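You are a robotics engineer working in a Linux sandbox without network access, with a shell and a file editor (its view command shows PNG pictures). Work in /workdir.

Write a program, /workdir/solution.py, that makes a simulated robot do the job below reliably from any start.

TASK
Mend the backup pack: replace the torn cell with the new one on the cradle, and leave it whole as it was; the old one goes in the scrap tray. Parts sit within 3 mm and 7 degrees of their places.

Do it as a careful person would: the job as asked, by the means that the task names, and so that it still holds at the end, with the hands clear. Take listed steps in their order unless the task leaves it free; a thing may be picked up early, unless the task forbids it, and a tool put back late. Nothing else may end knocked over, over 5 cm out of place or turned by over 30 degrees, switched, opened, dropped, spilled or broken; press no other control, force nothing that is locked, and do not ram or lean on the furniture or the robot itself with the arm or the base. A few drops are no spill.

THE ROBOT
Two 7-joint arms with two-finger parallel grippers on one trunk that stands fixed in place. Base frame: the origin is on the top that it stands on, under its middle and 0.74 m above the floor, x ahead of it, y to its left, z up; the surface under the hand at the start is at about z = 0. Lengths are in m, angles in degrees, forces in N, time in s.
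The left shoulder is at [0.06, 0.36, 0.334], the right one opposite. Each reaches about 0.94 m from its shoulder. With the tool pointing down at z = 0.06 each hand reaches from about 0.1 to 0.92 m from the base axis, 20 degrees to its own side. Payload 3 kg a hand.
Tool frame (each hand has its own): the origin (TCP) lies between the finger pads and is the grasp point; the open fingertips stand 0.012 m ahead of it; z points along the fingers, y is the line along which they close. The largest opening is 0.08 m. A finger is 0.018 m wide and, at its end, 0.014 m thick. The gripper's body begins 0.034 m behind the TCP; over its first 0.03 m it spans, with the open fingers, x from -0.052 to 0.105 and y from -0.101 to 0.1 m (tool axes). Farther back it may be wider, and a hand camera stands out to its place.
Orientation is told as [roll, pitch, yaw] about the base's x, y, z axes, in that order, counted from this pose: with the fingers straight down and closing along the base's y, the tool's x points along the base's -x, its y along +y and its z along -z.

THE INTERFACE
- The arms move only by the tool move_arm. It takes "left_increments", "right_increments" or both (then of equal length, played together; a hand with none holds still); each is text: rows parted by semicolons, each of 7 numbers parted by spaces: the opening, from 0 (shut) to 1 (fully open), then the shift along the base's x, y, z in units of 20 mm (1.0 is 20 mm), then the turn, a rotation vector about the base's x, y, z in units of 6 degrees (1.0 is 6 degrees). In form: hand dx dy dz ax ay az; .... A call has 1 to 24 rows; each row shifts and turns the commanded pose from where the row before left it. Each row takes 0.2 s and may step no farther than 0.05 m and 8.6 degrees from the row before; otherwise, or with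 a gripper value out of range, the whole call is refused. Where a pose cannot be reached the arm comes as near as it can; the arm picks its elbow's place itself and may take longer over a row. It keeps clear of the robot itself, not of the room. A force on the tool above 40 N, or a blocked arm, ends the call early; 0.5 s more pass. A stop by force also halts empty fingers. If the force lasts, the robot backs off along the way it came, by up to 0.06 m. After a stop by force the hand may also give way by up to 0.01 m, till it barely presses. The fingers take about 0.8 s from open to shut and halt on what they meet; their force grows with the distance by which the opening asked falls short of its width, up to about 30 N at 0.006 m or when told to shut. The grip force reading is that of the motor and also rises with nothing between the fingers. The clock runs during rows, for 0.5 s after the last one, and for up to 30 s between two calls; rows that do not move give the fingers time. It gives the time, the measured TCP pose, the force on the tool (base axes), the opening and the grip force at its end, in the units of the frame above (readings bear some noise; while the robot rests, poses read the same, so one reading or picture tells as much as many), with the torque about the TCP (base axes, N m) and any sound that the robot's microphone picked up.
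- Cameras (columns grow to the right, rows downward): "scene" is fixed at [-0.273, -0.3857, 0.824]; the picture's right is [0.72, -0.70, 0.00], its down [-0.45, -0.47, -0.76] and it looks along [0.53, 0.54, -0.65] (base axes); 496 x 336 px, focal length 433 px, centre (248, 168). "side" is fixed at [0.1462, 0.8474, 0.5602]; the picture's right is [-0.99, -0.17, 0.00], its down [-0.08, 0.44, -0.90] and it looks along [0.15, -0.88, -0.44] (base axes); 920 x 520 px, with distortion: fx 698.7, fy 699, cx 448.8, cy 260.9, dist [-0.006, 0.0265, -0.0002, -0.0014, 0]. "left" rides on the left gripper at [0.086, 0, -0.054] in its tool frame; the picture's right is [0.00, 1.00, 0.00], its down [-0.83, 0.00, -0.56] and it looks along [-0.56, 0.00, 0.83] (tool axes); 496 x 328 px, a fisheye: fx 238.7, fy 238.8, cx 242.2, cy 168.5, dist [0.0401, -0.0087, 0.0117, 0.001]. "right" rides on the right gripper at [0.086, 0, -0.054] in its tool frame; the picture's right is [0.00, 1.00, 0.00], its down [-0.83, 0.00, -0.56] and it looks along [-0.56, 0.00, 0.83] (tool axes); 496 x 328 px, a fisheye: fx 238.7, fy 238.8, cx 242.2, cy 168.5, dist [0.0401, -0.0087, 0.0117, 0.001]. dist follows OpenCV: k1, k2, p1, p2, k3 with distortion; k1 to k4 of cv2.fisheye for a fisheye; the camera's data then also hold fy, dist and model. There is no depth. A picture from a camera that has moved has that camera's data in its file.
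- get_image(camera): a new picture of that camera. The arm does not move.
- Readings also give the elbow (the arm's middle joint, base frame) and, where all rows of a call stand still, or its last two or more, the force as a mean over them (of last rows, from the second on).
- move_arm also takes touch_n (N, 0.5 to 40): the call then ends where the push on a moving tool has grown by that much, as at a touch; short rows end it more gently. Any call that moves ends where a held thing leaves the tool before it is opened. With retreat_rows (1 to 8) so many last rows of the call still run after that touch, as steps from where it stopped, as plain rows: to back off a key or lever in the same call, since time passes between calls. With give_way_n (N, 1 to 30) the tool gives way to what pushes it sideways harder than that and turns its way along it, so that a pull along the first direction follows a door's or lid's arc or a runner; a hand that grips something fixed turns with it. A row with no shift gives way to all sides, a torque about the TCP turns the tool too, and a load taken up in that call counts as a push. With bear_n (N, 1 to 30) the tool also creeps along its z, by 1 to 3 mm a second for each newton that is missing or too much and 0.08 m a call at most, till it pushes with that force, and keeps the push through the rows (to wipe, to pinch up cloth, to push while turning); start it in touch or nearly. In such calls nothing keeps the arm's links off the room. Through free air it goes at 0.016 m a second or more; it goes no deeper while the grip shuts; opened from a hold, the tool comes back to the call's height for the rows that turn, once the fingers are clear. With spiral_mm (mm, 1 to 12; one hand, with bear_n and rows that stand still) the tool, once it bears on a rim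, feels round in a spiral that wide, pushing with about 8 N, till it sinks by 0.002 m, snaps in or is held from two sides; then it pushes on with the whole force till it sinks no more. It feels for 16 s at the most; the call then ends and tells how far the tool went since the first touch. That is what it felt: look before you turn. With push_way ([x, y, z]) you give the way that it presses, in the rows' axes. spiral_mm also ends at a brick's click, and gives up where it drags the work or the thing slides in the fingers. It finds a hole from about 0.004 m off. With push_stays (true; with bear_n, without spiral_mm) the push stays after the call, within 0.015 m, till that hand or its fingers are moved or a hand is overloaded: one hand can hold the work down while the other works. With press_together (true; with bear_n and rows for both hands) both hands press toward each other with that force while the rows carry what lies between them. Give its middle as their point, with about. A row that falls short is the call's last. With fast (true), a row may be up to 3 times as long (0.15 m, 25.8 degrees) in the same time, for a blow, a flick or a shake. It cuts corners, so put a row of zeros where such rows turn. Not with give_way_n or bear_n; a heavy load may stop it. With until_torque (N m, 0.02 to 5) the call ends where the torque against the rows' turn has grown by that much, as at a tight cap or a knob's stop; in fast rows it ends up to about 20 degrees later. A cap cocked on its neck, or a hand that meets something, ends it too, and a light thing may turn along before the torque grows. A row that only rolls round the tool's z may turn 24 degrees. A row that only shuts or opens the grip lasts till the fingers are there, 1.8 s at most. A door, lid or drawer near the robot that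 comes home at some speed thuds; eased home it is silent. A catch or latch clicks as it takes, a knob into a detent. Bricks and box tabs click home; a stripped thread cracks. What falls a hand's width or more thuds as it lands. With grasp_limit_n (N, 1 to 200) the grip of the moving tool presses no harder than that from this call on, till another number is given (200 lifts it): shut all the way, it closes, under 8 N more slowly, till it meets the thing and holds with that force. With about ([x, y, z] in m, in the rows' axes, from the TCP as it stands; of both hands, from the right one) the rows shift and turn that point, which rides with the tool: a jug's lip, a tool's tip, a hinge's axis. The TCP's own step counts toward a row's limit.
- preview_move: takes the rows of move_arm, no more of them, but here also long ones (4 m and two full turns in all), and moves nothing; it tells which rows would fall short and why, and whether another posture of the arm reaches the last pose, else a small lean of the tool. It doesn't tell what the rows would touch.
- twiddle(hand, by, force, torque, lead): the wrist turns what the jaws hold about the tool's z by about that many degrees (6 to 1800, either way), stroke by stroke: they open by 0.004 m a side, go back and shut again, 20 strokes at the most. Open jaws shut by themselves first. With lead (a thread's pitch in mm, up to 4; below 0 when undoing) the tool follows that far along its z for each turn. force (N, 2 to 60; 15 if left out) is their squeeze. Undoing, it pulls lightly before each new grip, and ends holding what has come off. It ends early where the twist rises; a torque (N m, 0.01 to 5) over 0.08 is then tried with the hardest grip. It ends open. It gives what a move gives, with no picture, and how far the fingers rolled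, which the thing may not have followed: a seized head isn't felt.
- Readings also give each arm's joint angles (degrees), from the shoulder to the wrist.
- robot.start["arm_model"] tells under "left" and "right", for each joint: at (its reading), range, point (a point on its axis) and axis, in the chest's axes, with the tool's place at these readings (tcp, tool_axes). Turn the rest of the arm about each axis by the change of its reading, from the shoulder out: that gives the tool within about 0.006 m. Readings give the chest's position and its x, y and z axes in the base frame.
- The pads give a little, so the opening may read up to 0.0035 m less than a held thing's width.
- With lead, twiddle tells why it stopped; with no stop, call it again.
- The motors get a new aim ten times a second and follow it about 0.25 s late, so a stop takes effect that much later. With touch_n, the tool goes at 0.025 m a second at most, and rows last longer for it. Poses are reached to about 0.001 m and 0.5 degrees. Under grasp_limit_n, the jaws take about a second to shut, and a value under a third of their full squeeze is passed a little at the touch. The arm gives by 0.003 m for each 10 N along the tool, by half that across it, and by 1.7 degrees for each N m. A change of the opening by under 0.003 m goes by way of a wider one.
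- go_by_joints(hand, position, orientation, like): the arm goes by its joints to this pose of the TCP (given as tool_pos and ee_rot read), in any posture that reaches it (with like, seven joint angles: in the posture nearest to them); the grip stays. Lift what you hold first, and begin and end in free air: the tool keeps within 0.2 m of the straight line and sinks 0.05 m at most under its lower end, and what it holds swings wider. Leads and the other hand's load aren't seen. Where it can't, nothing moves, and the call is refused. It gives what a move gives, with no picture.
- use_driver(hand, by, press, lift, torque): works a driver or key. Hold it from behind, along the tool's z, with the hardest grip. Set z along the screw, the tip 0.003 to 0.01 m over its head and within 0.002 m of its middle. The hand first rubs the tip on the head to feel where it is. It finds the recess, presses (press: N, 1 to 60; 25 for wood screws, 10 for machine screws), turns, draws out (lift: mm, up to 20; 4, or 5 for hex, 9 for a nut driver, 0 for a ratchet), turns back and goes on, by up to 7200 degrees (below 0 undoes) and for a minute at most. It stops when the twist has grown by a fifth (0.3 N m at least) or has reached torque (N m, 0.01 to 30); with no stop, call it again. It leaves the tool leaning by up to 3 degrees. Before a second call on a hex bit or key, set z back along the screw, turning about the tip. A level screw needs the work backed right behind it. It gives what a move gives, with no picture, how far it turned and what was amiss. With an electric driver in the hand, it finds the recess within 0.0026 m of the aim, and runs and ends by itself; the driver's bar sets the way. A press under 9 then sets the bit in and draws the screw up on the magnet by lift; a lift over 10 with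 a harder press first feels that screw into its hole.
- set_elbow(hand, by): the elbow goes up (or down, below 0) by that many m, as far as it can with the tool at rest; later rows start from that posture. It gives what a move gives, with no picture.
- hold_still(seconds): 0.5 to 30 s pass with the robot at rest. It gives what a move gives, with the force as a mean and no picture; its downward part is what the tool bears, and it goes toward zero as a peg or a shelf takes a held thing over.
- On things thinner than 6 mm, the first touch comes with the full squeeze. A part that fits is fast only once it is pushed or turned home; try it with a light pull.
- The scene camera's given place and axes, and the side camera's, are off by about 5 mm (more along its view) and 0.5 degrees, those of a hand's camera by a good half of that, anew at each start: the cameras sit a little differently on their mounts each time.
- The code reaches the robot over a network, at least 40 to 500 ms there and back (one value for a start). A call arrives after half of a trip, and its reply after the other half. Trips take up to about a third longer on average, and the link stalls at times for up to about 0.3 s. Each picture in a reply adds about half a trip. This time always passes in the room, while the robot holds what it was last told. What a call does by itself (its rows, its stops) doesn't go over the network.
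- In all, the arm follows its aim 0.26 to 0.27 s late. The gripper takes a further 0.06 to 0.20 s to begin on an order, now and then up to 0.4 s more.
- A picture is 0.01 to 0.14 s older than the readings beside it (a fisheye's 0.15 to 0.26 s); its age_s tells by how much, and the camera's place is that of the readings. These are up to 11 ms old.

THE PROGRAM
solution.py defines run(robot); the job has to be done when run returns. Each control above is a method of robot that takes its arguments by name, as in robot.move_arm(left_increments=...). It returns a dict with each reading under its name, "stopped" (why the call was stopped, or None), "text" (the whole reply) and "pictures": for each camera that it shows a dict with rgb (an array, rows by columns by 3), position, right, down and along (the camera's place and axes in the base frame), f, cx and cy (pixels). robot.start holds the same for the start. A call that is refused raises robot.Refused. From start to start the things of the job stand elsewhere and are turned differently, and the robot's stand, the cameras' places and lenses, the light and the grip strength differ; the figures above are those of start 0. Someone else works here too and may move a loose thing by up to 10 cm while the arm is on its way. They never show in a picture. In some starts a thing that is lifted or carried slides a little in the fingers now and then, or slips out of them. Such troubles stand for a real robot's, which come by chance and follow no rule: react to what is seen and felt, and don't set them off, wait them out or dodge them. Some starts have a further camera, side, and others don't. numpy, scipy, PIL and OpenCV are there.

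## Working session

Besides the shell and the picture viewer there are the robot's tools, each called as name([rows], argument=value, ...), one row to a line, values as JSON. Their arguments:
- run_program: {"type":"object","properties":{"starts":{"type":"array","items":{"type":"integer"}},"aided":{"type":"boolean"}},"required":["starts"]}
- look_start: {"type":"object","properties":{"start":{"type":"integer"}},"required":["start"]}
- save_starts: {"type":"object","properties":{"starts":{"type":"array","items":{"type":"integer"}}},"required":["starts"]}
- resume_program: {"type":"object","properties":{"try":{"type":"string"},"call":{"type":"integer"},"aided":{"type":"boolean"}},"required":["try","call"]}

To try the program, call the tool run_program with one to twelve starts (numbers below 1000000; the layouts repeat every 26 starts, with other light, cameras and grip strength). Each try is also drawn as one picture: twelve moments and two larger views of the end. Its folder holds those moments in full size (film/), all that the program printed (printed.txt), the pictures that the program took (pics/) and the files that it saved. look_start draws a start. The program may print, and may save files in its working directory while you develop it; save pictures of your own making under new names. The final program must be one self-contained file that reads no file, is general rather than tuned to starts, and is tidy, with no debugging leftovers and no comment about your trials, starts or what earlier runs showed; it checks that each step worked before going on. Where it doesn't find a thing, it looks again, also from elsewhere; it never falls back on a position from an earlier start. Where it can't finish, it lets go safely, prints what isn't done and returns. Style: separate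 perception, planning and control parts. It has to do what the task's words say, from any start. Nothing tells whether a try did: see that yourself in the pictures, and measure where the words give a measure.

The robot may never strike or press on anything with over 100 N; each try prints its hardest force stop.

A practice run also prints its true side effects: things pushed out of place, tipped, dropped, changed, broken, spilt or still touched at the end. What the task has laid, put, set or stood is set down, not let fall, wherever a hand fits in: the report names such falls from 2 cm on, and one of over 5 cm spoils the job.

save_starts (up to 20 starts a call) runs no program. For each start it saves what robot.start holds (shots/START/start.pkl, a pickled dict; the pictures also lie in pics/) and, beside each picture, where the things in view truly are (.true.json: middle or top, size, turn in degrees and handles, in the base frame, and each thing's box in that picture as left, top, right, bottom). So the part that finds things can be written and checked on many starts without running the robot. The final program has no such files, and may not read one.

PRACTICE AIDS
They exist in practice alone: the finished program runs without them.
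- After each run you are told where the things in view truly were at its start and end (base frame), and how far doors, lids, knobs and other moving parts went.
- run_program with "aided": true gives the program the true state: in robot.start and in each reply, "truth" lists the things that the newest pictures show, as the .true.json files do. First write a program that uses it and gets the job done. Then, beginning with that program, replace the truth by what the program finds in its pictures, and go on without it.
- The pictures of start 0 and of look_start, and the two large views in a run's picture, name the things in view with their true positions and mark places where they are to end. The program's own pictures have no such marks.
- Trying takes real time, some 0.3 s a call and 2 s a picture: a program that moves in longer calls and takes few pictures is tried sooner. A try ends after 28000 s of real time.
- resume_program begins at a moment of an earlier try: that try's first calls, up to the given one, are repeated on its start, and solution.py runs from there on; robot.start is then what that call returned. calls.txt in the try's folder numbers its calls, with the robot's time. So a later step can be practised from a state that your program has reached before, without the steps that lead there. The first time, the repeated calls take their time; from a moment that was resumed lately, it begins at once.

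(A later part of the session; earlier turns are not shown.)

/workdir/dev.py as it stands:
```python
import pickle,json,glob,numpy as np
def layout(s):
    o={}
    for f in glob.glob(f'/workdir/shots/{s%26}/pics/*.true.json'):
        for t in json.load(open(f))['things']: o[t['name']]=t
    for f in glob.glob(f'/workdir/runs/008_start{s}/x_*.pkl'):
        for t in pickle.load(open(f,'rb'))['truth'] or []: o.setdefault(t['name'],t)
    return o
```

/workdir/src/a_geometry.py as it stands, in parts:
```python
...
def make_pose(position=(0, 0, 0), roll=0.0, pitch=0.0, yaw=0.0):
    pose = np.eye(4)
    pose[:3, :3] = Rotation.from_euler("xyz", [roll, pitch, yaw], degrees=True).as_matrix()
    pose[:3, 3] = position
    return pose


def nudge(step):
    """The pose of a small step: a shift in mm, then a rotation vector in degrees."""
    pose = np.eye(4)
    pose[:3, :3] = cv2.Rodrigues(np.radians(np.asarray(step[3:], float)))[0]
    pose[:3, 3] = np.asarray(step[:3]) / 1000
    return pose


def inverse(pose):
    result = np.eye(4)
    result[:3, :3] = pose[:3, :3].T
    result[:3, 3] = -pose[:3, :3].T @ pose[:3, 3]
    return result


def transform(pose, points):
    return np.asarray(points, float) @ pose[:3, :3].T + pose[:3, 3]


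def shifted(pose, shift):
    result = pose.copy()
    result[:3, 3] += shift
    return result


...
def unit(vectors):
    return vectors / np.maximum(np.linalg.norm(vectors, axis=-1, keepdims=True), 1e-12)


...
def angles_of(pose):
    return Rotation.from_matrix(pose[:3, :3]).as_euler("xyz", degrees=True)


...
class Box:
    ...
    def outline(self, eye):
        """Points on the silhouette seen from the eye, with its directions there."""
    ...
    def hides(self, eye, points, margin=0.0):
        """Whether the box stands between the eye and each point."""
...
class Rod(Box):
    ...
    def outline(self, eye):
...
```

```bash
cd /workdir && cat > src/b_things.py <<'EOF'


# ======================================================================================
# The things of the job
# ======================================================================================

@dataclass(eq=False)
class Thing:
    """A thing's shape and what is known of its place. A part's origin is where it is gripped."""
    name: str
    solids: list
    rest_z: float               # height of its origin where it lies on the bench
    width: float = 0.0          # between the fingers
    pose: np.ndarray = None
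    seat: np.ndarray = None     # where it belongs in the pack
    seen_from: list = field(default_factory=list)

    def skeleton(self):
        return np.vstack([solid.skeleton() for solid in self.solids])


def new_lid():
    return Thing("lid", [Box((0.182, 0.106, 0.050), (0, 0, -0.040), "white"),
                         Box((0.070, 0.014, 0.020), (0, 0, -0.005), "black")], rest_z=0.065, width=0.014)


def new_board():
    return Thing("board", [Box((0.158, 0.052, 0.0016), (0, 0, -0.0142), "green"),
                           Box((0.030, 0.024, 0.0154), (0, 0, -0.0057))], rest_z=0.015, width=0.0235)


def new_clip(name):
    return Thing(name, [Box((0.152, 0.012, 0.011), (0, 0, -0.0075), "yellow")], rest_z=0.013, width=0.0112)


def new_cell(name):
    return Thing(name, [Rod(0.065, 0.018, colour="blue")], rest_z=0.009, width=0.017)


def finger_boxes(opening):
    """Both fingers in the hand's frame: the pad, and the shank that slants out to the body."""
    steps = (((0.018, 0.014, 0.022), 0.007, -0.001), ((0.020, 0.024, 0.014), 0.016, 0.015),
             ((0.024, 0.046, 0.014), 0.038, 0.027))
    return [Box(size, (0, side * (opening / 2 + y), z)) for side in (-1, 1) for size, y, z in steps]
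EOF
cat > src/c_vision.py <<'EOF'


# ======================================================================================
# Perception: pictures and outlines
# ======================================================================================

COLOURS = {  # hue, saturation and value, once the lid's top counts as white
    "white": ((0, 360), (0.0, 0.2), (0.5, 9.0)),
    "black": ((0, 360), (0.0, 0.5), (0.0, 0.5)),
    "grey": ((0, 360), (0.0, 0.25), (0.2, 9.0)),
    "green": ((95, 170), (0.17, 1.0), (0.14, 9.0)),
    "yellow": ((35, 72), (0.35, 1.0), (0.25, 9.0)),
    "red": ((-35, 20), (0.4, 1.0), (0.2, 9.0)),
    "blue": ((207, 240), (0.33, 1.0), (0.22, 9.0)),
    "mat": ((188, 207), (0.24, 1.0), (0.25, 9.0)),
}


@dataclass
class Camera:
    """What has been learnt of a hand's camera: how it sits on its mount, and its colour cast."""
    mount: np.ndarray = field(default_factory=lambda: np.eye(4))
    white: np.ndarray = None


class View:
    """One picture of a hand's fisheye camera."""

    def __init__(self, picture, camera, hand, opening):
        self.raw = picture["rgb"].astype(np.float32)
        self.camera, self.hand, self.opening = camera, hand, opening
        self.focal = np.array([picture["f"], picture["fy"]])
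        self.centre = np.array([picture["cx"], picture["cy"]])
        self.lens = np.append(np.asarray(picture["dist"])[::-1], 1.0)
        self.given = make_pose(picture["position"])
        axes = np.column_stack([picture["right"], picture["down"], picture["along"]])
        self.given[:3, :3] = Rotation.from_matrix(axes).as_matrix()
        self.balance()

    def balance(self):
        white = self.camera.white
        if white is None:
            paleness = self.raw.min(2)
            white = np.median(self.raw[paleness >= np.percentile(paleness, 80)], 0)
        self.rgb = self.raw / white.astype(np.float32)
        self.hsv = cv2.cvtColor(cv2.GaussianBlur(self.rgb, (0, 0), 0.7), cv2.COLOR_RGB2HSV)
        self.masks = {}

    @property
    def pose(self):
        return self.given @ self.camera.mount

    @property
    def eye(self):
        return self.pose[:3, 3]

    def mask(self, colour):
        """1 where the picture has the colour, or one of several parted by spaces."""
        if colour not in self.masks:
            hue, saturation, value = np.moveaxis(self.hsv, 2, 0)
            found = np.zeros(hue.shape, bool)
            for (h0, h1), (s0, s1), (v0, v1) in (COLOURS[name] for name in colour.split()):
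                found |= (((hue - h0) % 360 <= h1 - h0) & (s0 <= saturation) & (saturation <= s1)
                          & (v0 <= value) & (value <= v1))
            self.masks[colour] = found.astype(np.float32)
        return self.masks[colour]

    def project(self, points, mount_step=None):
        pose = self.pose if mount_step is None else self.pose @ mount_step
        local = transform(inverse(pose), points)
        across = np.maximum(np.hypot(local[..., 0], local[..., 1]), 1e-9)
        angle = np.arctan2(across, local[..., 2])
        scale = angle * np.polyval(self.lens, angle ** 2) / across
        return local[..., :2] * scale[..., None] * self.focal + self.centre

    def rays(self, pixels):
        flat = (np.asarray(pixels, float) - self.centre) / self.focal
        angles = np.linspace(0, 1.5, 600)
        angle = np.interp(np.linalg.norm(flat, axis=-1), angles * np.polyval(self.lens, angles ** 2), angles)
        local = np.concatenate([unit(flat) * np.sin(angle)[..., None], np.cos(angle)[..., None]], -1)
        return local @ self.pose[:3, :3].T

    def on_level(self, pixels, z):
        """Where the pixels' rays meet the level plane at height z."""
        rays = self.rays(pixels)
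        return self.eye + rays * ((z - self.eye[2]) / np.minimum(rays[..., 2], -1e-3))[..., None]

    def shows(self, points, border=4):
        """Whether each point is in the picture and not behind a finger."""
        pixels = self.project(points)
        size = np.array(self.raw.shape[1::-1])
        shown = np.all((pixels > border) & (pixels < size - 1 - border), -1)
        shown &= np.linalg.norm((pixels - self.centre) / self.focal, axis=-1) < 1.1
        to_hand = inverse(self.hand)
        eye, local = transform(to_hand, self.eye), transform(to_hand, points)
        for box in finger_boxes(self.opening):
            shown &= ~box.hides(eye, local, margin=0.002)
        return shown


def sample(image, pixels):
    """The image's values at the pixels, which may have any shape (..., 2)."""
    flat = np.asarray(pixels, np.float32)
    flat = flat.reshape(-1, flat.shape[-2] if flat.ndim > 2 else 1, 2)
    values = cv2.remap(image, flat, None, cv2.INTER_LINEAR, borderMode=cv2.BORDER_REPLICATE)
    return values.reshape(np.shape(pixels)[:-1] + image.shape[2:])


@dataclass
class Edges:
    """Points of a thing's outline, and where one picture has the edges that go with them."""
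    view: View
    points: np.ndarray
    pixels: np.ndarray
    normals: np.ndarray
    sought: int

    def misses(self, pose, mount_step=None):
        pixels = self.view.project(transform(pose, self.points), mount_step)
        return np.sum((pixels - self.pixels) * self.normals, -1)


def find_edges(view, solid, others, pose, reach):
    """Seeks the solid's outline within so many pixels of where the pose puts it."""
    eye = transform(inverse(pose), view.eye)
    points, ways = solid.outline(eye)
    shown = view.shows(transform(pose, points))
    for other in others:
        shown &= ~other.hides(eye, points, margin=-0.0004)
    points, ways = points[shown], ways[shown]
    if not len(points):
        return Edges(view, points, np.zeros((0, 2)), np.zeros((0, 2)), 0)
    pixels = view.project(transform(pose, points))
    normals = unit(view.project(transform(pose, points + 0.0005 * ways)) - pixels)[:, ::-1] * (1, -1)
    inward = view.project(transform(pose, points + 0.02 * (solid.centre - points))) - pixels
    normals *= -np.sign(np.sum(normals * inward, -1, keepdims=True))

    def across(image, offsets):
        return sample(image, pixels[:, None] + offsets[..., None] * normals[:, None])

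    offsets = np.arange(-reach - 2.5, reach + 2.6, 0.5)
    falls = ndimage.correlate1d(across(view.mask(solid.colour), offsets), -np.sign(np.arange(-5, 6)) / 5, axis=1)
    falls, offsets = falls[:, 5:-5], offsets[5:-5]
    best = np.argmax(falls - 0.3 * np.abs(offsets) / reach, 1)
    found, offset = falls[np.arange(len(best)), best] > 0.6, offsets[best]
    for _ in range(2):  # the edge lies where the colour is half way from inside to outside
        colours = across(view.rgb, offset[:, None] + np.arange(-2.75, 2.8, 0.5))
        inside, outside = colours[:, :2].mean(1, keepdims=True), colours[:, -2:].mean(1, keepdims=True)
        step = inside - outside
        share = np.sum((colours[:, 2:-2] - outside) * step, -1) / np.maximum(np.sum(step * step, -1), 1e-6)
        offset = offset - 2 + 0.5 * np.clip(share, 0, 1).sum(1)
    found &= np.linalg.norm(step[:, 0], axis=-1) > 0.08
    pixels = pixels + offset[:, None] * normals
    return Edges(view, points[found], pixels[found], normals[found], len(points))


def all_edges(views, solids, pose, reach):
    return [find_edges(view, solid, [other for other in solids if other is not solid], pose, reach)
            for view in views for solid in solids if solid.colour]


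@dataclass
class Fit:
    pose: np.ndarray
    share: float    # of the outline in view that was found where the pose puts it
    count: int      # points found there

    @property
    def good(self):
        return self.share > 0.55 and self.count >= 25


def fit_outline(views, solids, guess, slack, reaches=(14, 8, 4, 2), mount_slack=(0,) * 6):
    """Moves the guessed pose till the outline meets the pictures' edges.

    slack tells how far the guess may be off along and about its axes, in mm and degrees.
    With mount_slack the camera's place on its mount is corrected as well.
    """
    slack = np.append(slack, mount_slack).astype(float)
    free = slack > 0
    camera = views[0].camera
    mount, pose, step = camera.mount, guess, np.zeros(12)
    for reach in reaches:
        edges = [e for e in all_edges(views, solids, pose, reach) if len(e.points)]
        if not edges:
            return Fit(guess, 0.0, 0)
        back, scale = inverse(camera.mount) @ mount, max(0.4, reach / 5)

        def residuals(values):
            step[free] = values
            moved, mount_step = guess @ nudge(step[:6]), back @ nudge(step[6:])
            misses = np.concatenate([e.misses(moved, mount_step) for e in edges])
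            return np.append(scale * np.sign(misses) * np.sqrt(np.log1p((misses / scale) ** 2)), values / slack[free])

        step[free] = least_squares(residuals, step[free], method="lm", ftol=1e-4, max_nfev=150).x
        pose, camera.mount = guess @ nudge(step[:6]), mount @ nudge(step[6:])
    edges = all_edges(views, solids, pose, 2)
    count = sum(int(np.sum(np.abs(e.misses(pose)) < 1.5)) for e in edges)
    return Fit(pose, count / max(1, sum(e.sought for e in edges)), count)
EOF
cat >> dev.py <<'EOF'
import cv2,os,sys
def source(upto='z'):
    return ''.join(open(f).read() for f in sorted(glob.glob('/workdir/src/*.py')) if os.path.basename(f)[0]<=upto)
exec(compile(source(),'lib','exec'),globals())
def load(f,cam):
    d=pickle.load(open(f,'rb')); v=View(d['pic'],cam,make_pose(d['p'],*d['rpy']),d['w']); v.truth=d.get('truth'); v.file=f; return v
def draw(v,items=(),sc=2,fingers=False,txt=None):
    im=cv2.resize(v.raw[:,:,::-1].astype(np.uint8),None,fx=sc,fy=sc,interpolation=cv2.INTER_CUBIC)
    P=lambda p:tuple(int(x) for x in np.clip(np.round((p+.5)*sc-.5),-9999,9999))
    for solids,pose in items:
        for s in solids:
            pts,_=s.outline(transform(inverse(pose),v.eye))
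            for p in v.project(transform(pose,pts)): cv2.circle(im,P(p),1,(0,0,255),-1)
        for e in all_edges([v],solids,pose,2):
            for p in e.pixels: cv2.circle(im,P(p),1,(0,255,0),-1)
    if fingers:
        for b in finger_boxes(v.opening):
            for p in v.project(transform(v.hand,b.skeleton(0.001))): cv2.circle(im,P(p),0,(255,0,255),-1)
    im=np.ascontiguousarray(im[::-1,::-1])
    cv2.putText(im,txt or v.file[-28:],(5,16),0,.5,(0,0,255),2)
    return im
def sheet(ims,cols,out='/workdir/v/a.png'):
    ims=list(ims)
    while len(ims)%cols: ims.append(ims[0]*0)
    cv2.imwrite(out,np.vstack([np.hstack(ims[i:i+cols]) for i in range(0,len(ims),cols)]))
def fmt(p): return '[%.1f %.1f %.1f | %.1f %.1f %.1f]'%(*(p[:3,3]*1000),*angles_of(p))
STARTS=(0,1,2,5,8,11,15,17,19,21,24,25)
EOF
cat > t1.py <<'EOF'
from dev import *
import time
ims=[]
for s in STARTS:
  o=layout(s); c=np.array(o['pack lid']['centre'])
  for h in 'rl':
    cam=Camera(); vs=[load(f'runs/008_start{s}/x_{h}{n}.pkl',cam) for n in('c0','c1','c2','s0')]
    g=make_pose([c[0],c[1],.079],yaw=90)
    cam.white=np.median(sample(vs[3].raw,vs[3].project(transform(g,[[x,y,-.015] for x in(-.07,-.05,.05,.07) for y in(-.04,-.03,.03,.04)]))),0)
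    for v in vs: v.balance()
    lid=new_lid(); t=time.time()
    f=fit_outline(vs,lid.solids,shifted(g,[.002,-.002,0]),(10,10,0,0,0,3),mount_slack=(4,4,6,.5,.5,.5))
    r=np.concatenate([e.misses(f.pose) for e in all_edges(vs,lid.solids,f.pose,2)])
    print(s,h,fmt(inverse(g)@f.pose),'%.2f'%f.share,f.count,fmt(cam.mount),'%.2f %.2f'%(np.median(r),np.median(np.abs(r))),'%.1fs'%(time.time()-t))
    if s==8 and h=='r': ims=[draw(v,[(lid.solids,f.pose)],1.5,True) for v in vs]
sheet(ims,2)
EOF
python t1.py
```

```text
0 r [0.8 -0.8 0.0 | 0.0 0.0 -0.1] 0.84 921 [0.3 0.5 2.1 | -0.4 0.1 0.2] 0.15 0.25 0.1s
0 l [-0.7 0.2 0.0 | 0.0 0.0 0.1] 0.84 902 [2.8 3.3 -4.2 | -0.2 0.3 0.0] 0.18 0.25 0.1s
1 r [0.9 0.9 0.0 | 0.0 0.0 -0.4] 0.78 825 [-3.5 -0.3 3.8 | -0.3 -0.2 0.5] 0.03 0.21 0.1s
1 l [0.8 -0.6 0.0 | 0.0 0.0 0.3] 0.82 875 [1.6 -1.1 1.5 | 0.0 0.1 -0.4] 0.05 0.13 0.1s
2 r [0.8 1.3 0.0 | 0.0 0.0 -0.6] 0.84 910 [-1.0 -0.2 2.3 | -0.1 -0.4 0.5] 0.15 0.24 0.1s
2 l [1.3 -0.2 0.0 | 0.0 0.0 0.5] 0.81 877 [-1.2 0.6 -2.9 | -0.4 0.1 -0.7] 0.14 0.24 0.1s
5 r [0.5 0.6 0.0 | 0.0 0.0 -0.1] 0.87 941 [-0.1 1.7 -0.8 | -0.2 -0.0 0.4] 0.19 0.28 0.1s
5 l [0.3 -0.7 0.0 | 0.0 0.0 0.5] 0.85 934 [0.1 0.1 4.7 | 0.0 0.5 -0.2] 0.14 0.27 0.1s
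8 r [-0.1 0.8 0.0 | 0.0 0.0 -0.2] 0.74 773 [-0.1 3.2 1.6 | -0.2 -0.0 0.4] 0.04 0.21 0.1s
8 l [1.2 0.4 0.0 | 0.0 0.0 -0.1] 0.73 770 [-0.2 1.4 -4.4 | -0.0 0.3 0.3] 0.02 0.26 0.1s
11 r [-0.0 -0.9 0.0 | 0.0 0.0 -0.4] 0.80 875 [-1.7 -0.5 1.4 | 0.1 -0.2 0.8] 0.09 0.20 0.1s
11 l [-1.1 0.4 0.0 | 0.0 0.0 0.0] 0.77 828 [-0.8 3.3 -2.0 | -0.2 0.1 0.3] 0.10 0.21 0.1s
15 r [0.6 1.2 0.0 | 0.0 0.0 -0.2] 0.78 820 [-2.1 0.8 0.5 | -0.1 -0.0 0.3] 0.05 0.16 0.1s
15 l [1.2 -0.1 0.0 | 0.0 0.0 0.2] 0.81 859 [-3.5 -1.3 -1.1 | 0.1 -0.0 -0.2] 0.04 0.17 0.1s
17 r [0.9 0.0 0.0 | 0.0 0.0 -0.1] 0.78 847 [-2.2 0.4 0.6 | -0.0 -0.2 -0.1] 0.07 0.24 0.1s
17 l [0.0 -0.8 0.0 | 0.0 0.0 0.2] 0.80 867 [-1.6 3.1 -4.6 | -0.2 0.4 0.0] 0.08 0.26 0.1s
19 r [-0.6 0.6 0.0 | 0.0 0.0 -0.5] 0.80 865 [1.0 1.8 3.0 | -0.1 -0.2 0.6] 0.09 0.21 0.1s
19 l [0.6 1.5 0.0 | 0.0 0.0 0.7] 0.86 934 [3.4 -1.4 -1.5 | -0.1 0.2 -0.3] 0.12 0.21 0.1s
21 r [-0.7 0.3 0.0 | 0.0 0.0 0.3] 0.85 920 [0.7 -1.7 -5.3 | -0.2 0.2 -0.1] 0.03 0.18 0.1s
21 l [0.7 0.8 0.0 | 0.0 0.0 0.3] 0.82 866 [-2.2 -2.9 -2.5 | 0.0 0.5 -0.0] 0.03 0.13 0.1s
24 r [0.5 -0.9 0.0 | 0.0 0.0 -0.3] 0.83 896 [-4.3 0.1 0.6 | 0.0 -0.0 0.3] 0.04 0.15 0.1s
24 l [-1.0 -0.2 0.0 | 0.0 0.0 -0.2] 0.82 859 [-0.5 3.0 0.8 | -0.0 0.5 0.3] 0.02 0.15 0.1s
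25 r [-0.6 1.1 0.0 | 0.0 0.0 -0.3] 0.83 913 [-3.1 -1.4 5.5 | -0.0 -0.2 0.3] 0.14 0.23 0.1s
25 l [1.0 0.4 0.0 | 0.0 0.0 -0.2] 0.86 932 [-3.2 0.8 -4.3 | 0.2 0.0 -0.1] 0.15 0.25 0.1s
```

View /workdir/v/a.png

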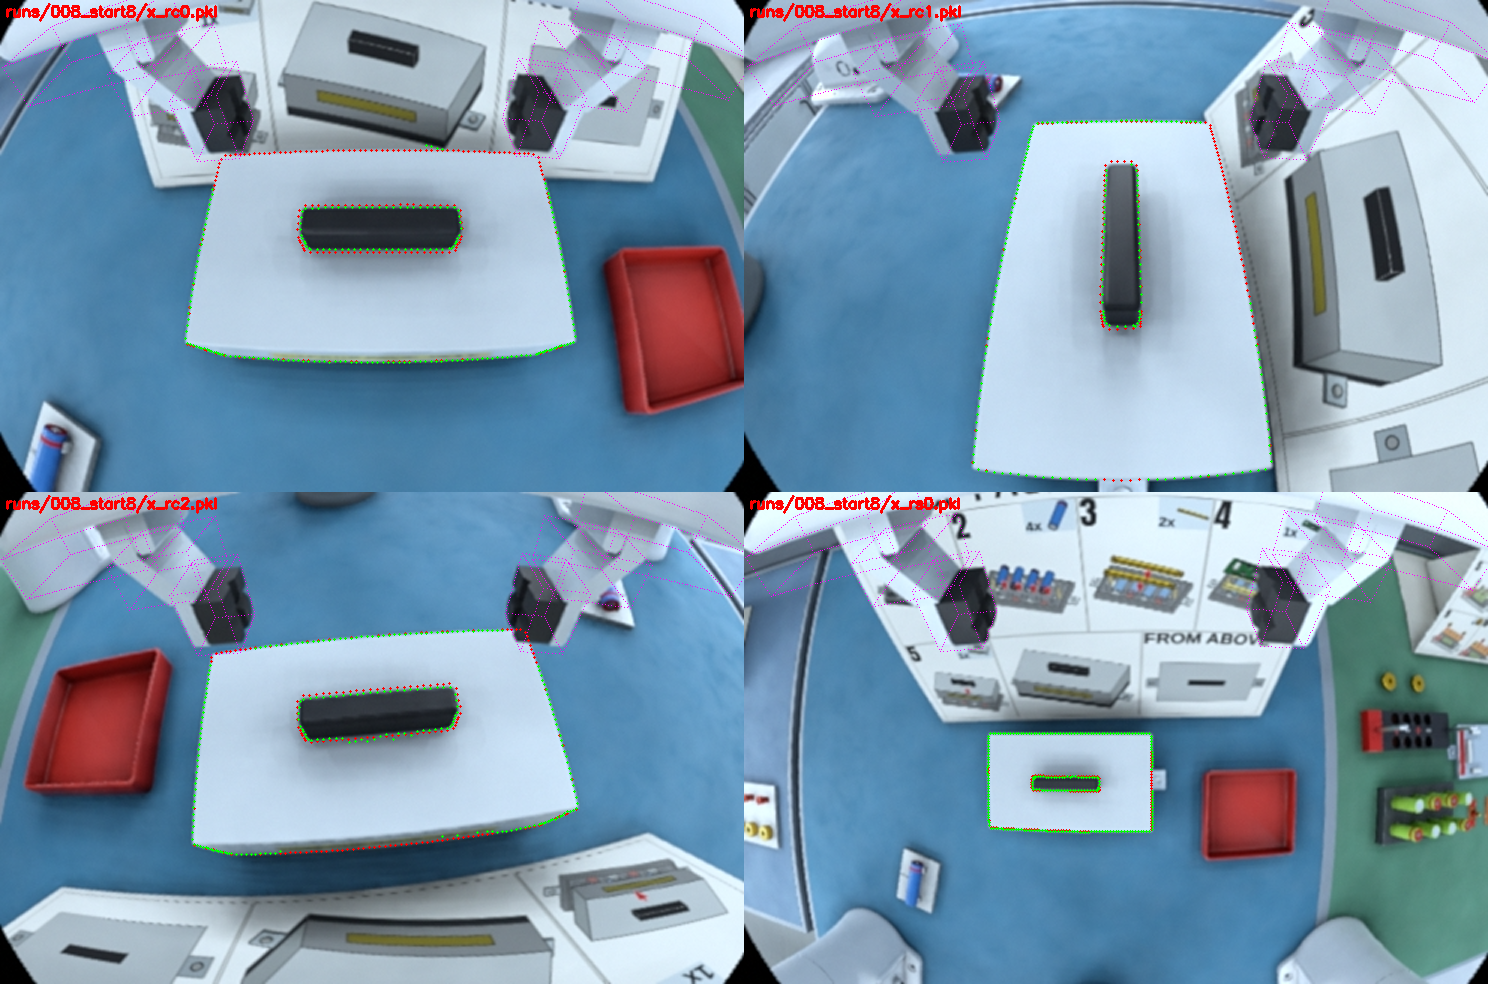

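```bash
cd /workdir && sed -i 's/"black": ((0, 360), (0.0, 0.5), (0.0, 0.5)),/"black": ((0, 360), (0.0, 0.5), (0.0, 0.56)),/' src/c_vision.py && cat > t2.py <<'EOF'
from dev import *
from scipy.optimize import minimize
sets=[]
for s in STARTS:
  o=layout(s); c=np.array(o['pack lid']['centre'])
  for h in 'rl':
    cam=Camera(); vs=[load(f'runs/008_start{s}/x_{h}{n}.pkl',cam) for n in('c0','c1','c2','s0')]
    g=make_pose([c[0],c[1],.079],yaw=90)
    cam.white=np.median(sample(vs[3].raw,vs[3].project(transform(g,[[x,y,-.015] for x in(-.07,-.05,.05,.07) for y in(-.04,-.03,.03,.04)]))),0)
    for v in vs: v.balance()
    sets.append((s,h,cam,vs,g))
def solids(p):
    L,W,top,hl,hw,ht,hb=np.array(p)/1000
    return [Box((L,W,top-.014),(0,0,(top+.014)/2-.079),'white'),Box((hl,hw,ht-hb),(0,0,(ht+hb)/2-.079),'black')]
def cost(p,sub):
    t=0
    for s,h,cam,vs,g in sub:
        cam.mount=np.eye(4); so=solids(p)
        f=fit_outline(vs[:3],so,g,(10,10,0,0,0,3),mount_slack=(4,4,6,.5,.5,.5),reaches=(12,4,3))
        r=np.concatenate([e.misses(f.pose) for e in all_edges(vs[:3],so,f.pose,3)]); t+=np.mean(np.minimum(np.abs(r),1))
    return t/len(sub)
p=np.array([182,106,64,69,13,83.5,64.5]); sub=sets[::5]; best=cost(p,sub)
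for st in (1,.5,.25):
  for _ in range(2):
    for i in (3,4,5,6,0,1):
        for d in(st,-st):
            q=p.copy(); q[i]+=d; c=cost(q,sub)
            if c<best: best,p=c,q; break
  print(p,best)
def padmid(v):
    ys=[]
    for side in(-1,1):
        # outer edge of the black pad, on its face toward the camera
        y=side*(v.opening/2+np.linspace(.005,.0135,60)); pts=np.array([[[-.009,a,z] for a in y] for z in np.linspace(-.006,.004,8)])
        pr=sample(v.rgb,v.project(transform(v.hand,pts))).mean((0,2)); g=np.maximum(np.gradient(pr),0)**3
        ys.append((g*y).sum()/g.sum())
    return np.round([(ys[0]+ys[1])*500,((ys[1]-ys[0])-v.opening)*500],2)
for s,h,cam,vs,g in sets:
    out=''
    for n in(3,4):
        cam.mount=np.eye(4); so=solids(p)
        f=fit_outline(vs[:n],so,g,(10,10,0,0,0,3),mount_slack=(4,4,6,.5,.5,.5))
        out+=' '+fmt(inverse(g)@f.pose)[:10]+fmt(cam.mount)+str(padmid(vs[1]))
    print(s,h,out)
EOF
python t2.py
```

```text
[182.  106.   64.   68.   13.   82.5  63.5] 0.21108860748172392
[182.5 106.   64.   68.   13.   82.5  63.5] 0.20709798351691483
[182.25 106.    64.    67.75  13.25  82.5   63.5 ] 0.19785030304583
0 r  [0.8 -0.9 [-0.7 1.3 2.0 | -0.2 0.4 -0.2][-0.88  8.88] [0.8 -0.9 [0.3 0.6 2.0 | -0.4 0.1 0.3][-1.02  9.13]
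0 l  [-0.7 0.1 [3.0 4.3 -4.2 | 0.1 0.2 0.4][-0.01  8.57] [-0.7 0.2 [2.8 3.6 -4.3 | -0.1 0.3 0.1][0.1  8.81]
1 r  [0.9 0.9 0[-3.0 0.4 3.7 | -0.1 -0.3 0.2][0.93 8.52] [0.9 0.9 0[-3.5 -0.3 3.7 | -0.3 -0.2 0.1][0.87 8.78]
1 l  [0.8 -0.7 [1.7 -1.3 1.4 | -0.0 0.1 0.0][0.58 9.49] [0.8 -0.6 [1.6 -1.5 1.4 | -0.1 0.1 -0.2][0.75 9.55]
2 r  [0.8 1.3 0[-1.1 0.3 2.3 | 0.1 -0.3 0.1][1.29 8.81] [0.8 1.3 0[-1.1 -0.0 2.2 | -0.0 -0.3 0.4][0.98 8.95]
2 l  [1.2 -0.2 [-1.3 0.9 -2.9 | -0.3 0.1 -0.3][ 0.6  10.04] [1.2 -0.2 [-1.2 0.5 -3.0 | -0.4 0.1 -0.5][ 0.85 10.19]
5 r  [0.5 0.6 0[-0.3 2.1 -0.9 | -0.1 0.1 -0.1][0.8  8.97] [0.5 0.6 0[-0.2 1.8 -0.9 | -0.2 0.0 0.3][0.41 9.11]
5 l  [0.3 -0.8 [0.5 0.6 4.7 | 0.2 0.3 -0.1][0.98 9.52] [0.3 -0.8 [0.3 0.2 4.6 | 0.0 0.4 -0.2][0.92 9.69]
8 r  [-0.1 0.8 [-0.2 3.4 1.4 | -0.1 0.1 0.0][0.92 9.23] [-0.1 0.8 [-0.1 3.1 1.4 | -0.2 -0.0 0.3][0.72 9.31]
8 l  [1.3 0.5 0[-0.3 1.1 -4.6 | -0.1 0.3 0.5][-0.84  9.8 ] [1.2 0.4 0[-0.2 1.2 -4.6 | -0.1 0.2 0.5][-0.86  9.74]
11 r  [0.0 -0.9 [-1.7 -0.3 1.3 | 0.2 -0.2 0.3][-0.9   9.38] [-0.0 -0.9[-1.6 -0.4 1.2 | 0.1 -0.3 0.7][-1.36  9.39]
11 l  [-1.1 0.4 [-0.6 3.5 -2.1 | -0.1 0.1 0.2][-0.56  8.74] [-1.1 0.4 [-0.7 3.2 -2.1 | -0.2 0.1 0.4][-0.78  8.85]
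15 r  [0.6 1.2 0[-2.1 1.3 0.4 | -0.0 0.0 0.1][1.2  9.11] [0.6 1.2 0[-2.1 0.8 0.4 | -0.2 0.0 0.2][1.1  9.26]
15 l  [1.2 -0.2 [-3.0 -1.6 -1.2 | 0.1 -0.2 0.3][0.24 9.79] [1.2 -0.2 [-3.4 -1.8 -1.2 | -0.0 -0.1 0.0][0.4  9.89]
17 r  [0.9 0.1 0[-1.9 0.5 0.4 | -0.0 -0.3 -0.3][-0.04  8.6 ] [0.9 0.1 0[-1.9 0.5 0.4 | -0.0 -0.3 0.0][-0.34  8.59]
17 l  [-0.0 -0.8[-1.2 3.1 -4.7 | -0.2 0.3 0.0][0.86 9.12] [-0.0 -0.8[-1.4 2.9 -4.7 | -0.2 0.3 0.1][0.75 9.19]
19 r  [-0.6 0.6 [0.8 2.7 2.9 | 0.1 -0.1 0.2][0.46 9.85] [-0.6 0.6 [1.1 1.9 2.8 | -0.1 -0.2 0.6][ 0.15 10.15]
19 l  [0.6 1.3 0[3.6 -1.5 -1.6 | -0.1 0.1 -0.1][-1.05  9.46] [0.6 1.3 0[3.7 -1.6 -1.6 | -0.2 0.1 -0.1][-0.97  9.5 ]
21 r  [-0.7 0.3 [0.5 -1.1 -5.4 | -0.0 0.3 -0.2][0.5  9.74] [-0.7 0.3 [0.7 -1.6 -5.4 | -0.2 0.2 -0.1][0.42 9.9 ]
21 l  [0.7 0.8 0[-2.2 -2.9 -2.6 | -0.0 0.4 0.1][-0.79  9.16] [0.7 0.8 0[-2.3 -3.0 -2.6 | -0.0 0.5 0.0][-0.77  9.17]
24 r  [0.5 -1.0 [-4.4 0.1 0.5 | 0.0 0.1 -0.0][-0.91  9.12] [0.5 -1.0 [-4.3 -0.1 0.5 | -0.0 -0.0 0.2][-1.05  9.15]
24 l  [-0.9 -0.2[-0.3 2.9 0.7 | -0.1 0.4 -0.0][0.16 8.9 ] [-1.0 -0.2[-0.5 2.7 0.7 | -0.1 0.5 -0.0][0.05 8.97]
25 r  [-0.6 1.0 [-3.3 -1.4 5.4 | -0.0 -0.1 -0.1][1.24 9.73] [-0.6 1.1 [-3.1 -1.6 5.4 | -0.1 -0.2 0.2][1.05 9.8 ]
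25 l  [1.0 0.4 0[-3.7 1.3 -4.4 | 0.3 0.2 -0.6][-0.35  9.71] [1.0 0.4 0[-3.2 0.8 -4.4 | 0.2 0.0 -0.2][-0.55  9.84]
```

```bash
cd /workdir && cat > t3.py <<'EOF'
from dev import *
for s,h in((2,'r'),(19,'l')):
  for n in('c0','c1','c2','s0','s1'):
    v=load(f'runs/008_start{s}/x_{h}{n}.pkl',Camera()); print(s,n,fmt(inverse(v.hand)@v.given),fmt(v.hand))
for n in 'lid_a lid_b lid_c lid_d lid_e nb0 nb1 nb2 nb3 nb4'.split():
    v=load(f'runs/004_start0/x_{n}.pkl',Camera()); print(n,fmt(inverse(v.hand)@v.given),fmt(v.hand))
for s in (0,2,19):
  d=pickle.load(open(f'shots/{s}/start.pkl','rb'))
  for h in('left','right'):
    v=View(d['pictures'][h],Camera(),make_pose(d[h+'_tool_pos'],*d[h+'_ee_rot']),.08); print(s,h,fmt(inverse(v.hand)@v.given),fmt(v.hand))
EOF
python t3.py
```

```text
2 c0 [-87.2 0.3 54.6 | 145.9 -0.1 90.0] [298.0 17.6 151.6 | 0.2 10.0 0.1]
2 c1 [-85.9 0.8 54.5 | 145.7 -0.1 90.0] [297.1 19.0 140.5 | 0.1 0.0 90.2]
2 c2 [-85.5 -0.2 54.7 | 145.7 0.0 89.9] [296.8 19.2 149.3 | 0.3 10.0 175.0]
2 s0 [-87.4 0.5 54.1 | 145.9 -0.1 90.0] [420.7 -41.1 361.1 | 0.4 29.7 0.2]
2 s1 [-87.0 0.7 54.3 | 145.8 -0.1 90.0] [401.1 160.9 329.6 | 0.3 19.9 19.9]
19 c0 [-87.0 0.1 53.5 | 146.0 -0.1 90.1] [248.1 -27.5 150.7 | -0.1 9.8 0.3]
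19 c1 [-86.4 -0.9 53.2 | 145.8 0.1 90.1] [248.6 -30.9 140.5 | 0.2 0.0 -89.5]
19 c2 [-85.4 -0.4 53.6 | 145.7 0.1 90.0] [248.4 -30.4 150.6 | 0.1 10.1 -174.6]
19 s0 [-86.7 0.1 53.1 | 145.9 0.0 90.1] [420.3 38.4 359.7 | 0.5 30.0 0.2]
19 s1 [-86.8 -0.0 53.1 | 145.9 0.0 90.0] [400.6 -159.1 331.5 | 0.4 20.0 -19.3]
lid_a [-85.8 -1.4 54.6 | 145.7 -0.1 90.0] [298.1 19.8 103.8 | 0.1 0.2 90.1]
lid_b [-85.8 -1.2 54.4 | 145.7 -0.1 90.0] [297.9 20.0 78.7 | 0.1 0.2 90.1]
lid_c [-85.8 -1.1 54.4 | 145.7 -0.0 89.9] [298.0 20.0 78.7 | 0.1 0.2 90.1]
lid_d [-86.0 -1.1 54.9 | 145.7 -0.1 90.0] [298.4 19.9 129.7 | 0.1 0.2 90.1]
lid_e [-85.6 -1.1 54.7 | 145.8 -0.0 90.0] [331.4 330.5 99.7 | 0.1 0.1 90.1]
nb0 [-86.2 -1.6 54.5 | 145.7 0.0 89.9] [296.3 20.2 128.9 | 0.0 0.3 90.4]
nb1 [-85.8 -1.2 54.9 | 145.7 0.0 90.0] [297.7 20.3 71.3 | -0.1 0.3 90.3]
nb2 [-85.6 -0.8 54.7 | 145.8 -0.0 90.0] [299.2 58.6 80.6 | 0.4 30.0 90.1]
nb3 [-85.4 0.5 55.3 | 145.8 -0.0 90.0] [338.3 19.3 80.7 | 0.1 30.1 0.1]
nb4 [-85.3 0.2 54.4 | 145.8 -0.0 90.0] [299.6 20.0 71.4 | 0.1 0.1 0.2]
0 left [-86.2 -1.1 53.5 | 145.8 -0.0 90.0] [567.5 299.5 360.4 | 0.0 0.0 0.0]
0 right [-84.9 0.1 54.4 | 145.8 -0.0 90.0] [544.7 -151.6 300.6 | 0.0 0.0 0.0]
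2 left [-85.3 0.9 53.1 | 145.8 -0.0 90.0] [625.3 243.5 266.2 | 0.0 0.0 0.0]
2 right [-87.1 0.2 54.5 | 145.9 -0.0 90.0] [545.2 -171.0 325.6 | 0.0 0.0 0.0]
19 left [-86.8 0.2 53.7 | 145.9 -0.0 90.1] [549.0 109.2 265.6 | 0.0 0.0 0.0]
19 right [-86.1 -0.9 54.3 | 145.9 -0.0 90.1] [437.1 -210.1 270.6 | 0.0 0.0 0.0]
```

```bash
cd /workdir && python - <<'EOF'
import re
s=open('src/c_vision.py').read()
s=s.replace('''    """What has been learnt of a hand's camera: how it sits on its mount, and its colour cast."""
    mount: np.ndarray = field(default_factory=lambda: np.eye(4))
''','''    """What has been learnt of a hand's camera: its pose in the hand's frame, and its colour cast."""
    mount: np.ndarray = None
''')
s=s.replace('''        self.given = make_pose(picture["position"])
        axes = np.column_stack([picture["right"], picture["down"], picture["along"]])
        self.given[:3, :3] = Rotation.from_matrix(axes).as_matrix()
''','''        if camera.mount is None:
            given = make_pose(picture["position"])
            axes = np.column_stack([picture["right"], picture["down"], picture["along"]])
            given[:3, :3] = Rotation.from_matrix(axes).as_matrix()
            camera.mount = inverse(hand) @ given
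''')
s=s.replace("return self.given @ self.camera.mount","return self.hand @ self.camera.mount")
open('src/c_vision.py','w').write(s)
s=open('t2.py').read()
s=s.replace("sets.append((s,h,cam,vs,g))","cam.m0=cam.mount; sets.append((s,h,cam,vs,g))").replace("cam.mount=np.eye(4)","cam.mount=cam.m0").replace("fmt(cam.mount)","fmt(inverse(cam.m0)@cam.mount)").replace("fmt(inverse(g)@f.pose)[:10]","fmt(inverse(g)@f.pose).replace('0.0 | 0.0 0.0','')").replace("for n in(3,4)","for n in(3,)")
open('t2.py','w').write(s)
EOF
python t2.py
```

```text
[182.  106.   64.   68.   13.   82.5  66.5] 0.2070907502069403
[182.  106.   64.   68.5  13.   82.5  66. ] 0.20549463779731064
[182.25 106.    64.    68.75  13.25  82.25  66.  ] 0.199962307847579
0 r  [0.2 0.2  -0.1][0.1 -0.1 1.7 | -0.2 0.1 0.2][0.15 9.27]
0 l  [0.2 0.2  -0.2][4.2 4.0 -4.0 | 0.0 0.2 0.2][-0.1   9.28]
1 r  [0.0 0.1  -0.3][-3.9 0.7 3.8 | -0.2 -0.4 0.3][0.11 9.14]
1 l  [0.2 0.1  -0.1][1.4 -2.3 1.0 | -0.1 0.0 0.0][-0.19  9.14]
2 r  [0.2 0.1  0.1][-2.4 1.0 2.7 | -0.1 -0.1 -0.2][0.27 9.21]
2 l  [0.2 0.1  -0.8][0.6 0.3 -3.2 | -0.4 -0.6 0.5][-0.1   9.45]
5 r  [-0.1 0.1  0.3][-1.1 2.7 -0.6 | -0.0 0.1 -0.1][0.19 9.48]
5 l  [-0.0 0.1  0.1][0.6 -0.6 4.4 | 0.1 0.2 0.1][-0.03  9.31]
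8 r  [-0.0 0.2  0.1][0.6 3.7 1.7 | -0.2 -0.1 0.0][0.4  9.18]
8 l  [0.1 0.1  -0.2][-1.6 1.5 -4.1 | -0.1 0.3 0.3][-0.32  9.14]
11 r  [0.1 0.1  0.3][-2.5 -1.1 1.1 | 0.2 0.1 0.1][0.21 9.37]
11 l  [0.2 0.0  0.2][0.7 3.6 -2.3 | -0.2 0.1 0.2][-0.16  9.59]
15 r  [-0.0 0.2  0.2][-3.1 1.8 0.6 | -0.1 0.1 -0.2][0.3  9.55]
15 l  [-0.0 0.1  -0.2][-4.2 -2.1 -1.6 | -0.0 -0.2 0.2][-0.12  9.15]
17 r  [0.1 0.1  0.1][-2.8 0.6 0.4 | 0.0 -0.2 -0.3][-0.03  9.19]
17 l  [0.1 0.2  0.0][-0.6 1.8 -4.9 | -0.2 0.2 0.1][-0.13  9.16]
19 r  [0.1 0.1  -0.0][1.2 2.6 3.0 | -0.0 0.0 0.1][0.09 9.41]
19 l  [0.2 0.1  0.2][4.4 -0.9 -1.0 | -0.3 -0.2 0.1][0.08 9.3 ]
21 r  [0.2 0.1  -0.3][2.9 -1.0 -5.4 | -0.0 -0.1 0.3][0.13 9.3 ]
21 l  [0.3 0.0  -0.2][-1.7 -2.4 -2.4 | -0.0 0.2 0.4][-0.06  8.98]
24 r  [-0.1 0.1  -0.0][-4.9 -1.1 -0.0 | -0.1 0.0 0.1][0.21 9.52]
24 l  [0.0 -0.1  -0.4][1.9 2.4 0.5 | -0.1 0.1 0.4][-0.03  9.5 ]
25 r  [0.2 0.1  0.4][-3.4 -0.4 6.1 | 0.0 0.1 -0.2][0.3  9.32]
25 l  [0.3 0.2  -0.2][-3.6 1.5 -4.3 | 0.3 -0.0 -0.1][-0.26  9.27]
```

```bash
cd /workdir && python - <<'EOF'
s=open('src/b_things.py').read()
s=s.replace('Box((0.070, 0.014, 0.020), (0, 0, -0.005), "black")','Box((0.0685, 0.0132, 0.017), (0, 0, -0.005), "black")')
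open('src/b_things.py','w').write(s)
EOF
cat >> dev.py <<'EOF'
def calib(s,h):
    c=np.array(layout(s)['pack lid']['centre'])
    cam=Camera(); vs=[load(f'/workdir/runs/008_start{s}/x_{h}{n}.pkl',cam) for n in('c0','c1','c2','s0')]
    g=make_pose([c[0],c[1],.079],yaw=90)
    cam.white=np.median(sample(vs[3].raw,vs[3].project(transform(g,[[x,y,-.015] for x in(-.07,-.05,.05,.07) for y in(-.04,-.03,.03,.04)]))),0)
    for v in vs: v.balance()
    fit_outline(vs[:3],new_lid().solids,g,(10,10,0,0,0,3),mount_slack=(4,4,6,.5,.5,.5))
    return cam
EOF
cat > t4.py <<'EOF'
from dev import *
cam=calib(0,'r'); ims=[]
T=(5,5,0,0,0,3); H=(5,1,4,1,6,1)
def t(f,th,g,sl,show=0):
    v=load(f'runs/{f}.pkl'.replace(':','_start0/x_'),cam)
    if g is None: g=v.hand@make_pose([0,0,-.01 if 'cell' in th.name else 0])
    r=fit_outline([v],th.solids,g,sl); m=np.concatenate([e.misses(r.pose) for e in all_edges([v],th.solids,r.pose,2)])
    print(f,fmt(inverse(g)@r.pose),'%.2f'%r.share,r.count,'%.2f %.2f'%(np.median(m),np.median(np.abs(m))))
    if show: ims.append(draw(v,[(th.solids,r.pose)],1))
L,B,C,E=new_lid(),new_board(),new_clip('c'),new_cell('cell')
P=lambda x,y,z,a=90:make_pose([x,y,z],yaw=a)
for n in 'ab': t('004:lid_'+n,L,P(.298,.02,.079),T)
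for n in 'cd': t('004:lid_'+n,L,None,H,n=='d')
for n in 'ab': t('004:board_'+n,B,P(.298,.02,.056),T,n=='a')
for n in 'cd': t('004:board_'+n,B,None,H,n=='d')
t('006:board_a',B,P(.168,.021,.015),T)
for n in 'cdf': t('006:board_'+n,B,None,H)
for n in 'ab': t('004:clipA_'+n,C,P(.276,.02,.04),T)
for n in range(5): t('004:nb%d'%n,C,P(.276,.02,.04),T)
for n in 'cd': t('004:clipA_'+n,C,None,H,n=='d')
for n in 'cdf': t('006:clipB_'+n,C,None,H,n=='f')
t('006:clipB_a',C,P(.371,-.169,.013),T,1)
for n in '012': t('006:n'+n,E,P(.157,.165,.017,-9),T,n=='1')
for n in '345': t('006:n'+n,E,None,H,n in '34')
for y in(.068,.036,.004,-.028): t('006:n6',E,P(.298,y,.017,0),T,y==.036)
t('005:c0',E,P(.298,.004,.017,0),T,1)
t('005:c3',E,None,H,1)
sheet(ims,3)
EOF
python t4.py
```

```text
004:lid_a [0.2 0.2 0.0 | 0.0 0.0 -0.2] 0.93 182 -0.07 0.10
004:lid_b [0.2 0.2 0.0 | 0.0 0.0 -0.1] 0.92 166 -0.29 0.30
004:lid_c [0.2 0.2 0.6 | 0.0 -0.2 -0.2] 0.76 105 0.00 0.08
004:lid_d [0.2 0.2 0.6 | 0.0 -0.2 -0.1] 0.54 75 -0.00 0.08
004:board_a [0.4 -0.5 0.0 | 0.0 0.0 -0.5] 0.62 85 -0.35 0.47
004:board_b [0.3 0.0 0.0 | 0.0 0.0 0.0] 0.64 68 -0.42 0.45
004:board_c [-0.1 0.3 0.9 | 0.1 0.0 0.2] 0.82 63 -0.01 0.19
004:board_d [0.7 0.2 -2.9 | 0.1 3.9 0.1] 0.77 57 -0.08 0.68
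006:board_a [-0.4 0.0 0.0 | 0.0 0.0 -0.3] 0.83 114 0.05 0.29
006:board_c [0.6 0.2 0.1 | -0.1 0.7 -0.3] 0.79 61 -0.04 0.12
006:board_d [0.9 0.2 -2.7 | 0.1 3.7 -0.3] 0.76 56 0.02 0.72
006:board_f [0.0 0.4 1.4 | 0.2 -0.2 -0.2] 0.81 62 -0.01 0.21
004:clipA_a [1.0 0.5 0.0 | 0.0 0.0 -0.2] 0.85 99 0.15 0.18
004:clipA_b [1.3 0.3 0.0 | 0.0 0.0 -0.2] 0.55 62 0.18 0.19
004:nb0 [0.1 0.8 0.0 | 0.0 0.0 0.0] 0.91 106 0.53 0.53
004:nb1 [0.8 0.1 0.0 | 0.0 0.0 -0.1] 0.53 61 0.60 0.83
004:nb2 [0.3 0.5 0.0 | 0.0 0.0 -0.0] 0.76 88 0.54 0.54
004:nb3 [0.6 0.1 0.0 | 0.0 0.0 -0.2] 1.00 116 0.44 0.44
004:nb4 [0.8 -0.1 0.0 | 0.0 0.0 -0.1] 1.00 116 0.19 0.20
004:clipA_c [1.7 0.2 -0.7 | -0.1 0.7 -0.4] 0.67 52 0.00 0.21
004:clipA_d [1.7 0.2 -0.6 | -0.1 0.8 -0.3] 0.64 50 0.00 0.13
006:clipB_c [0.6 0.3 -2.4 | -0.0 0.3 -0.2] 0.74 56 -0.01 0.20
006:clipB_d [0.6 0.3 -2.6 | 0.0 0.2 -0.2] 0.75 57 -0.03 0.15
006:clipB_f [0.4 0.2 -1.8 | -0.2 -0.2 -0.3] 0.69 54 0.01 0.10
006:clipB_a [1.6 0.3 0.0 | 0.0 0.0 -0.1] 0.97 112 0.22 0.24
006:n0 [0.6 0.8 0.0 | 0.0 0.0 0.2] 0.69 61 0.07 0.18
006:n1 [2.2 0.2 0.0 | 0.0 0.0 0.3] 0.78 69 -0.04 0.27
006:n2 [0.5 -0.4 0.0 | 0.0 0.0 -0.2] 0.68 60 0.17 0.60
006:n3 [1.9 0.1 -0.9 | -0.0 2.2 -0.2] 0.76 31 0.08 0.15
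006:n4 [-0.0 0.3 1.9 | 0.0 1.9 0.3] 0.93 40 0.03 0.12
006:n5 [-3.7 0.2 0.6 | -0.0 5.0 -0.1] 0.70 32 -0.03 0.15
006:n6 [0.4 -0.2 0.0 | 0.0 0.0 -0.1] 0.76 67 -0.08 0.25
006:n6 [7.8 -0.1 0.0 | 0.0 0.0 -0.1] 0.82 64 -0.31 0.41
006:n6 [5.0 -1.1 0.0 | 0.0 0.0 -0.4] 0.77 68 -0.50 0.52
006:n6 [7.3 -0.5 0.0 | 0.0 0.0 0.0] 0.83 65 -0.34 0.40
005:c0 [0.9 0.3 0.0 | 0.0 0.0 -0.1] 0.55 41 -0.32 0.39
005:c3 [0.0 0.2 1.4 | -0.0 2.1 -0.2] 0.88 38 -0.00 0.12
```

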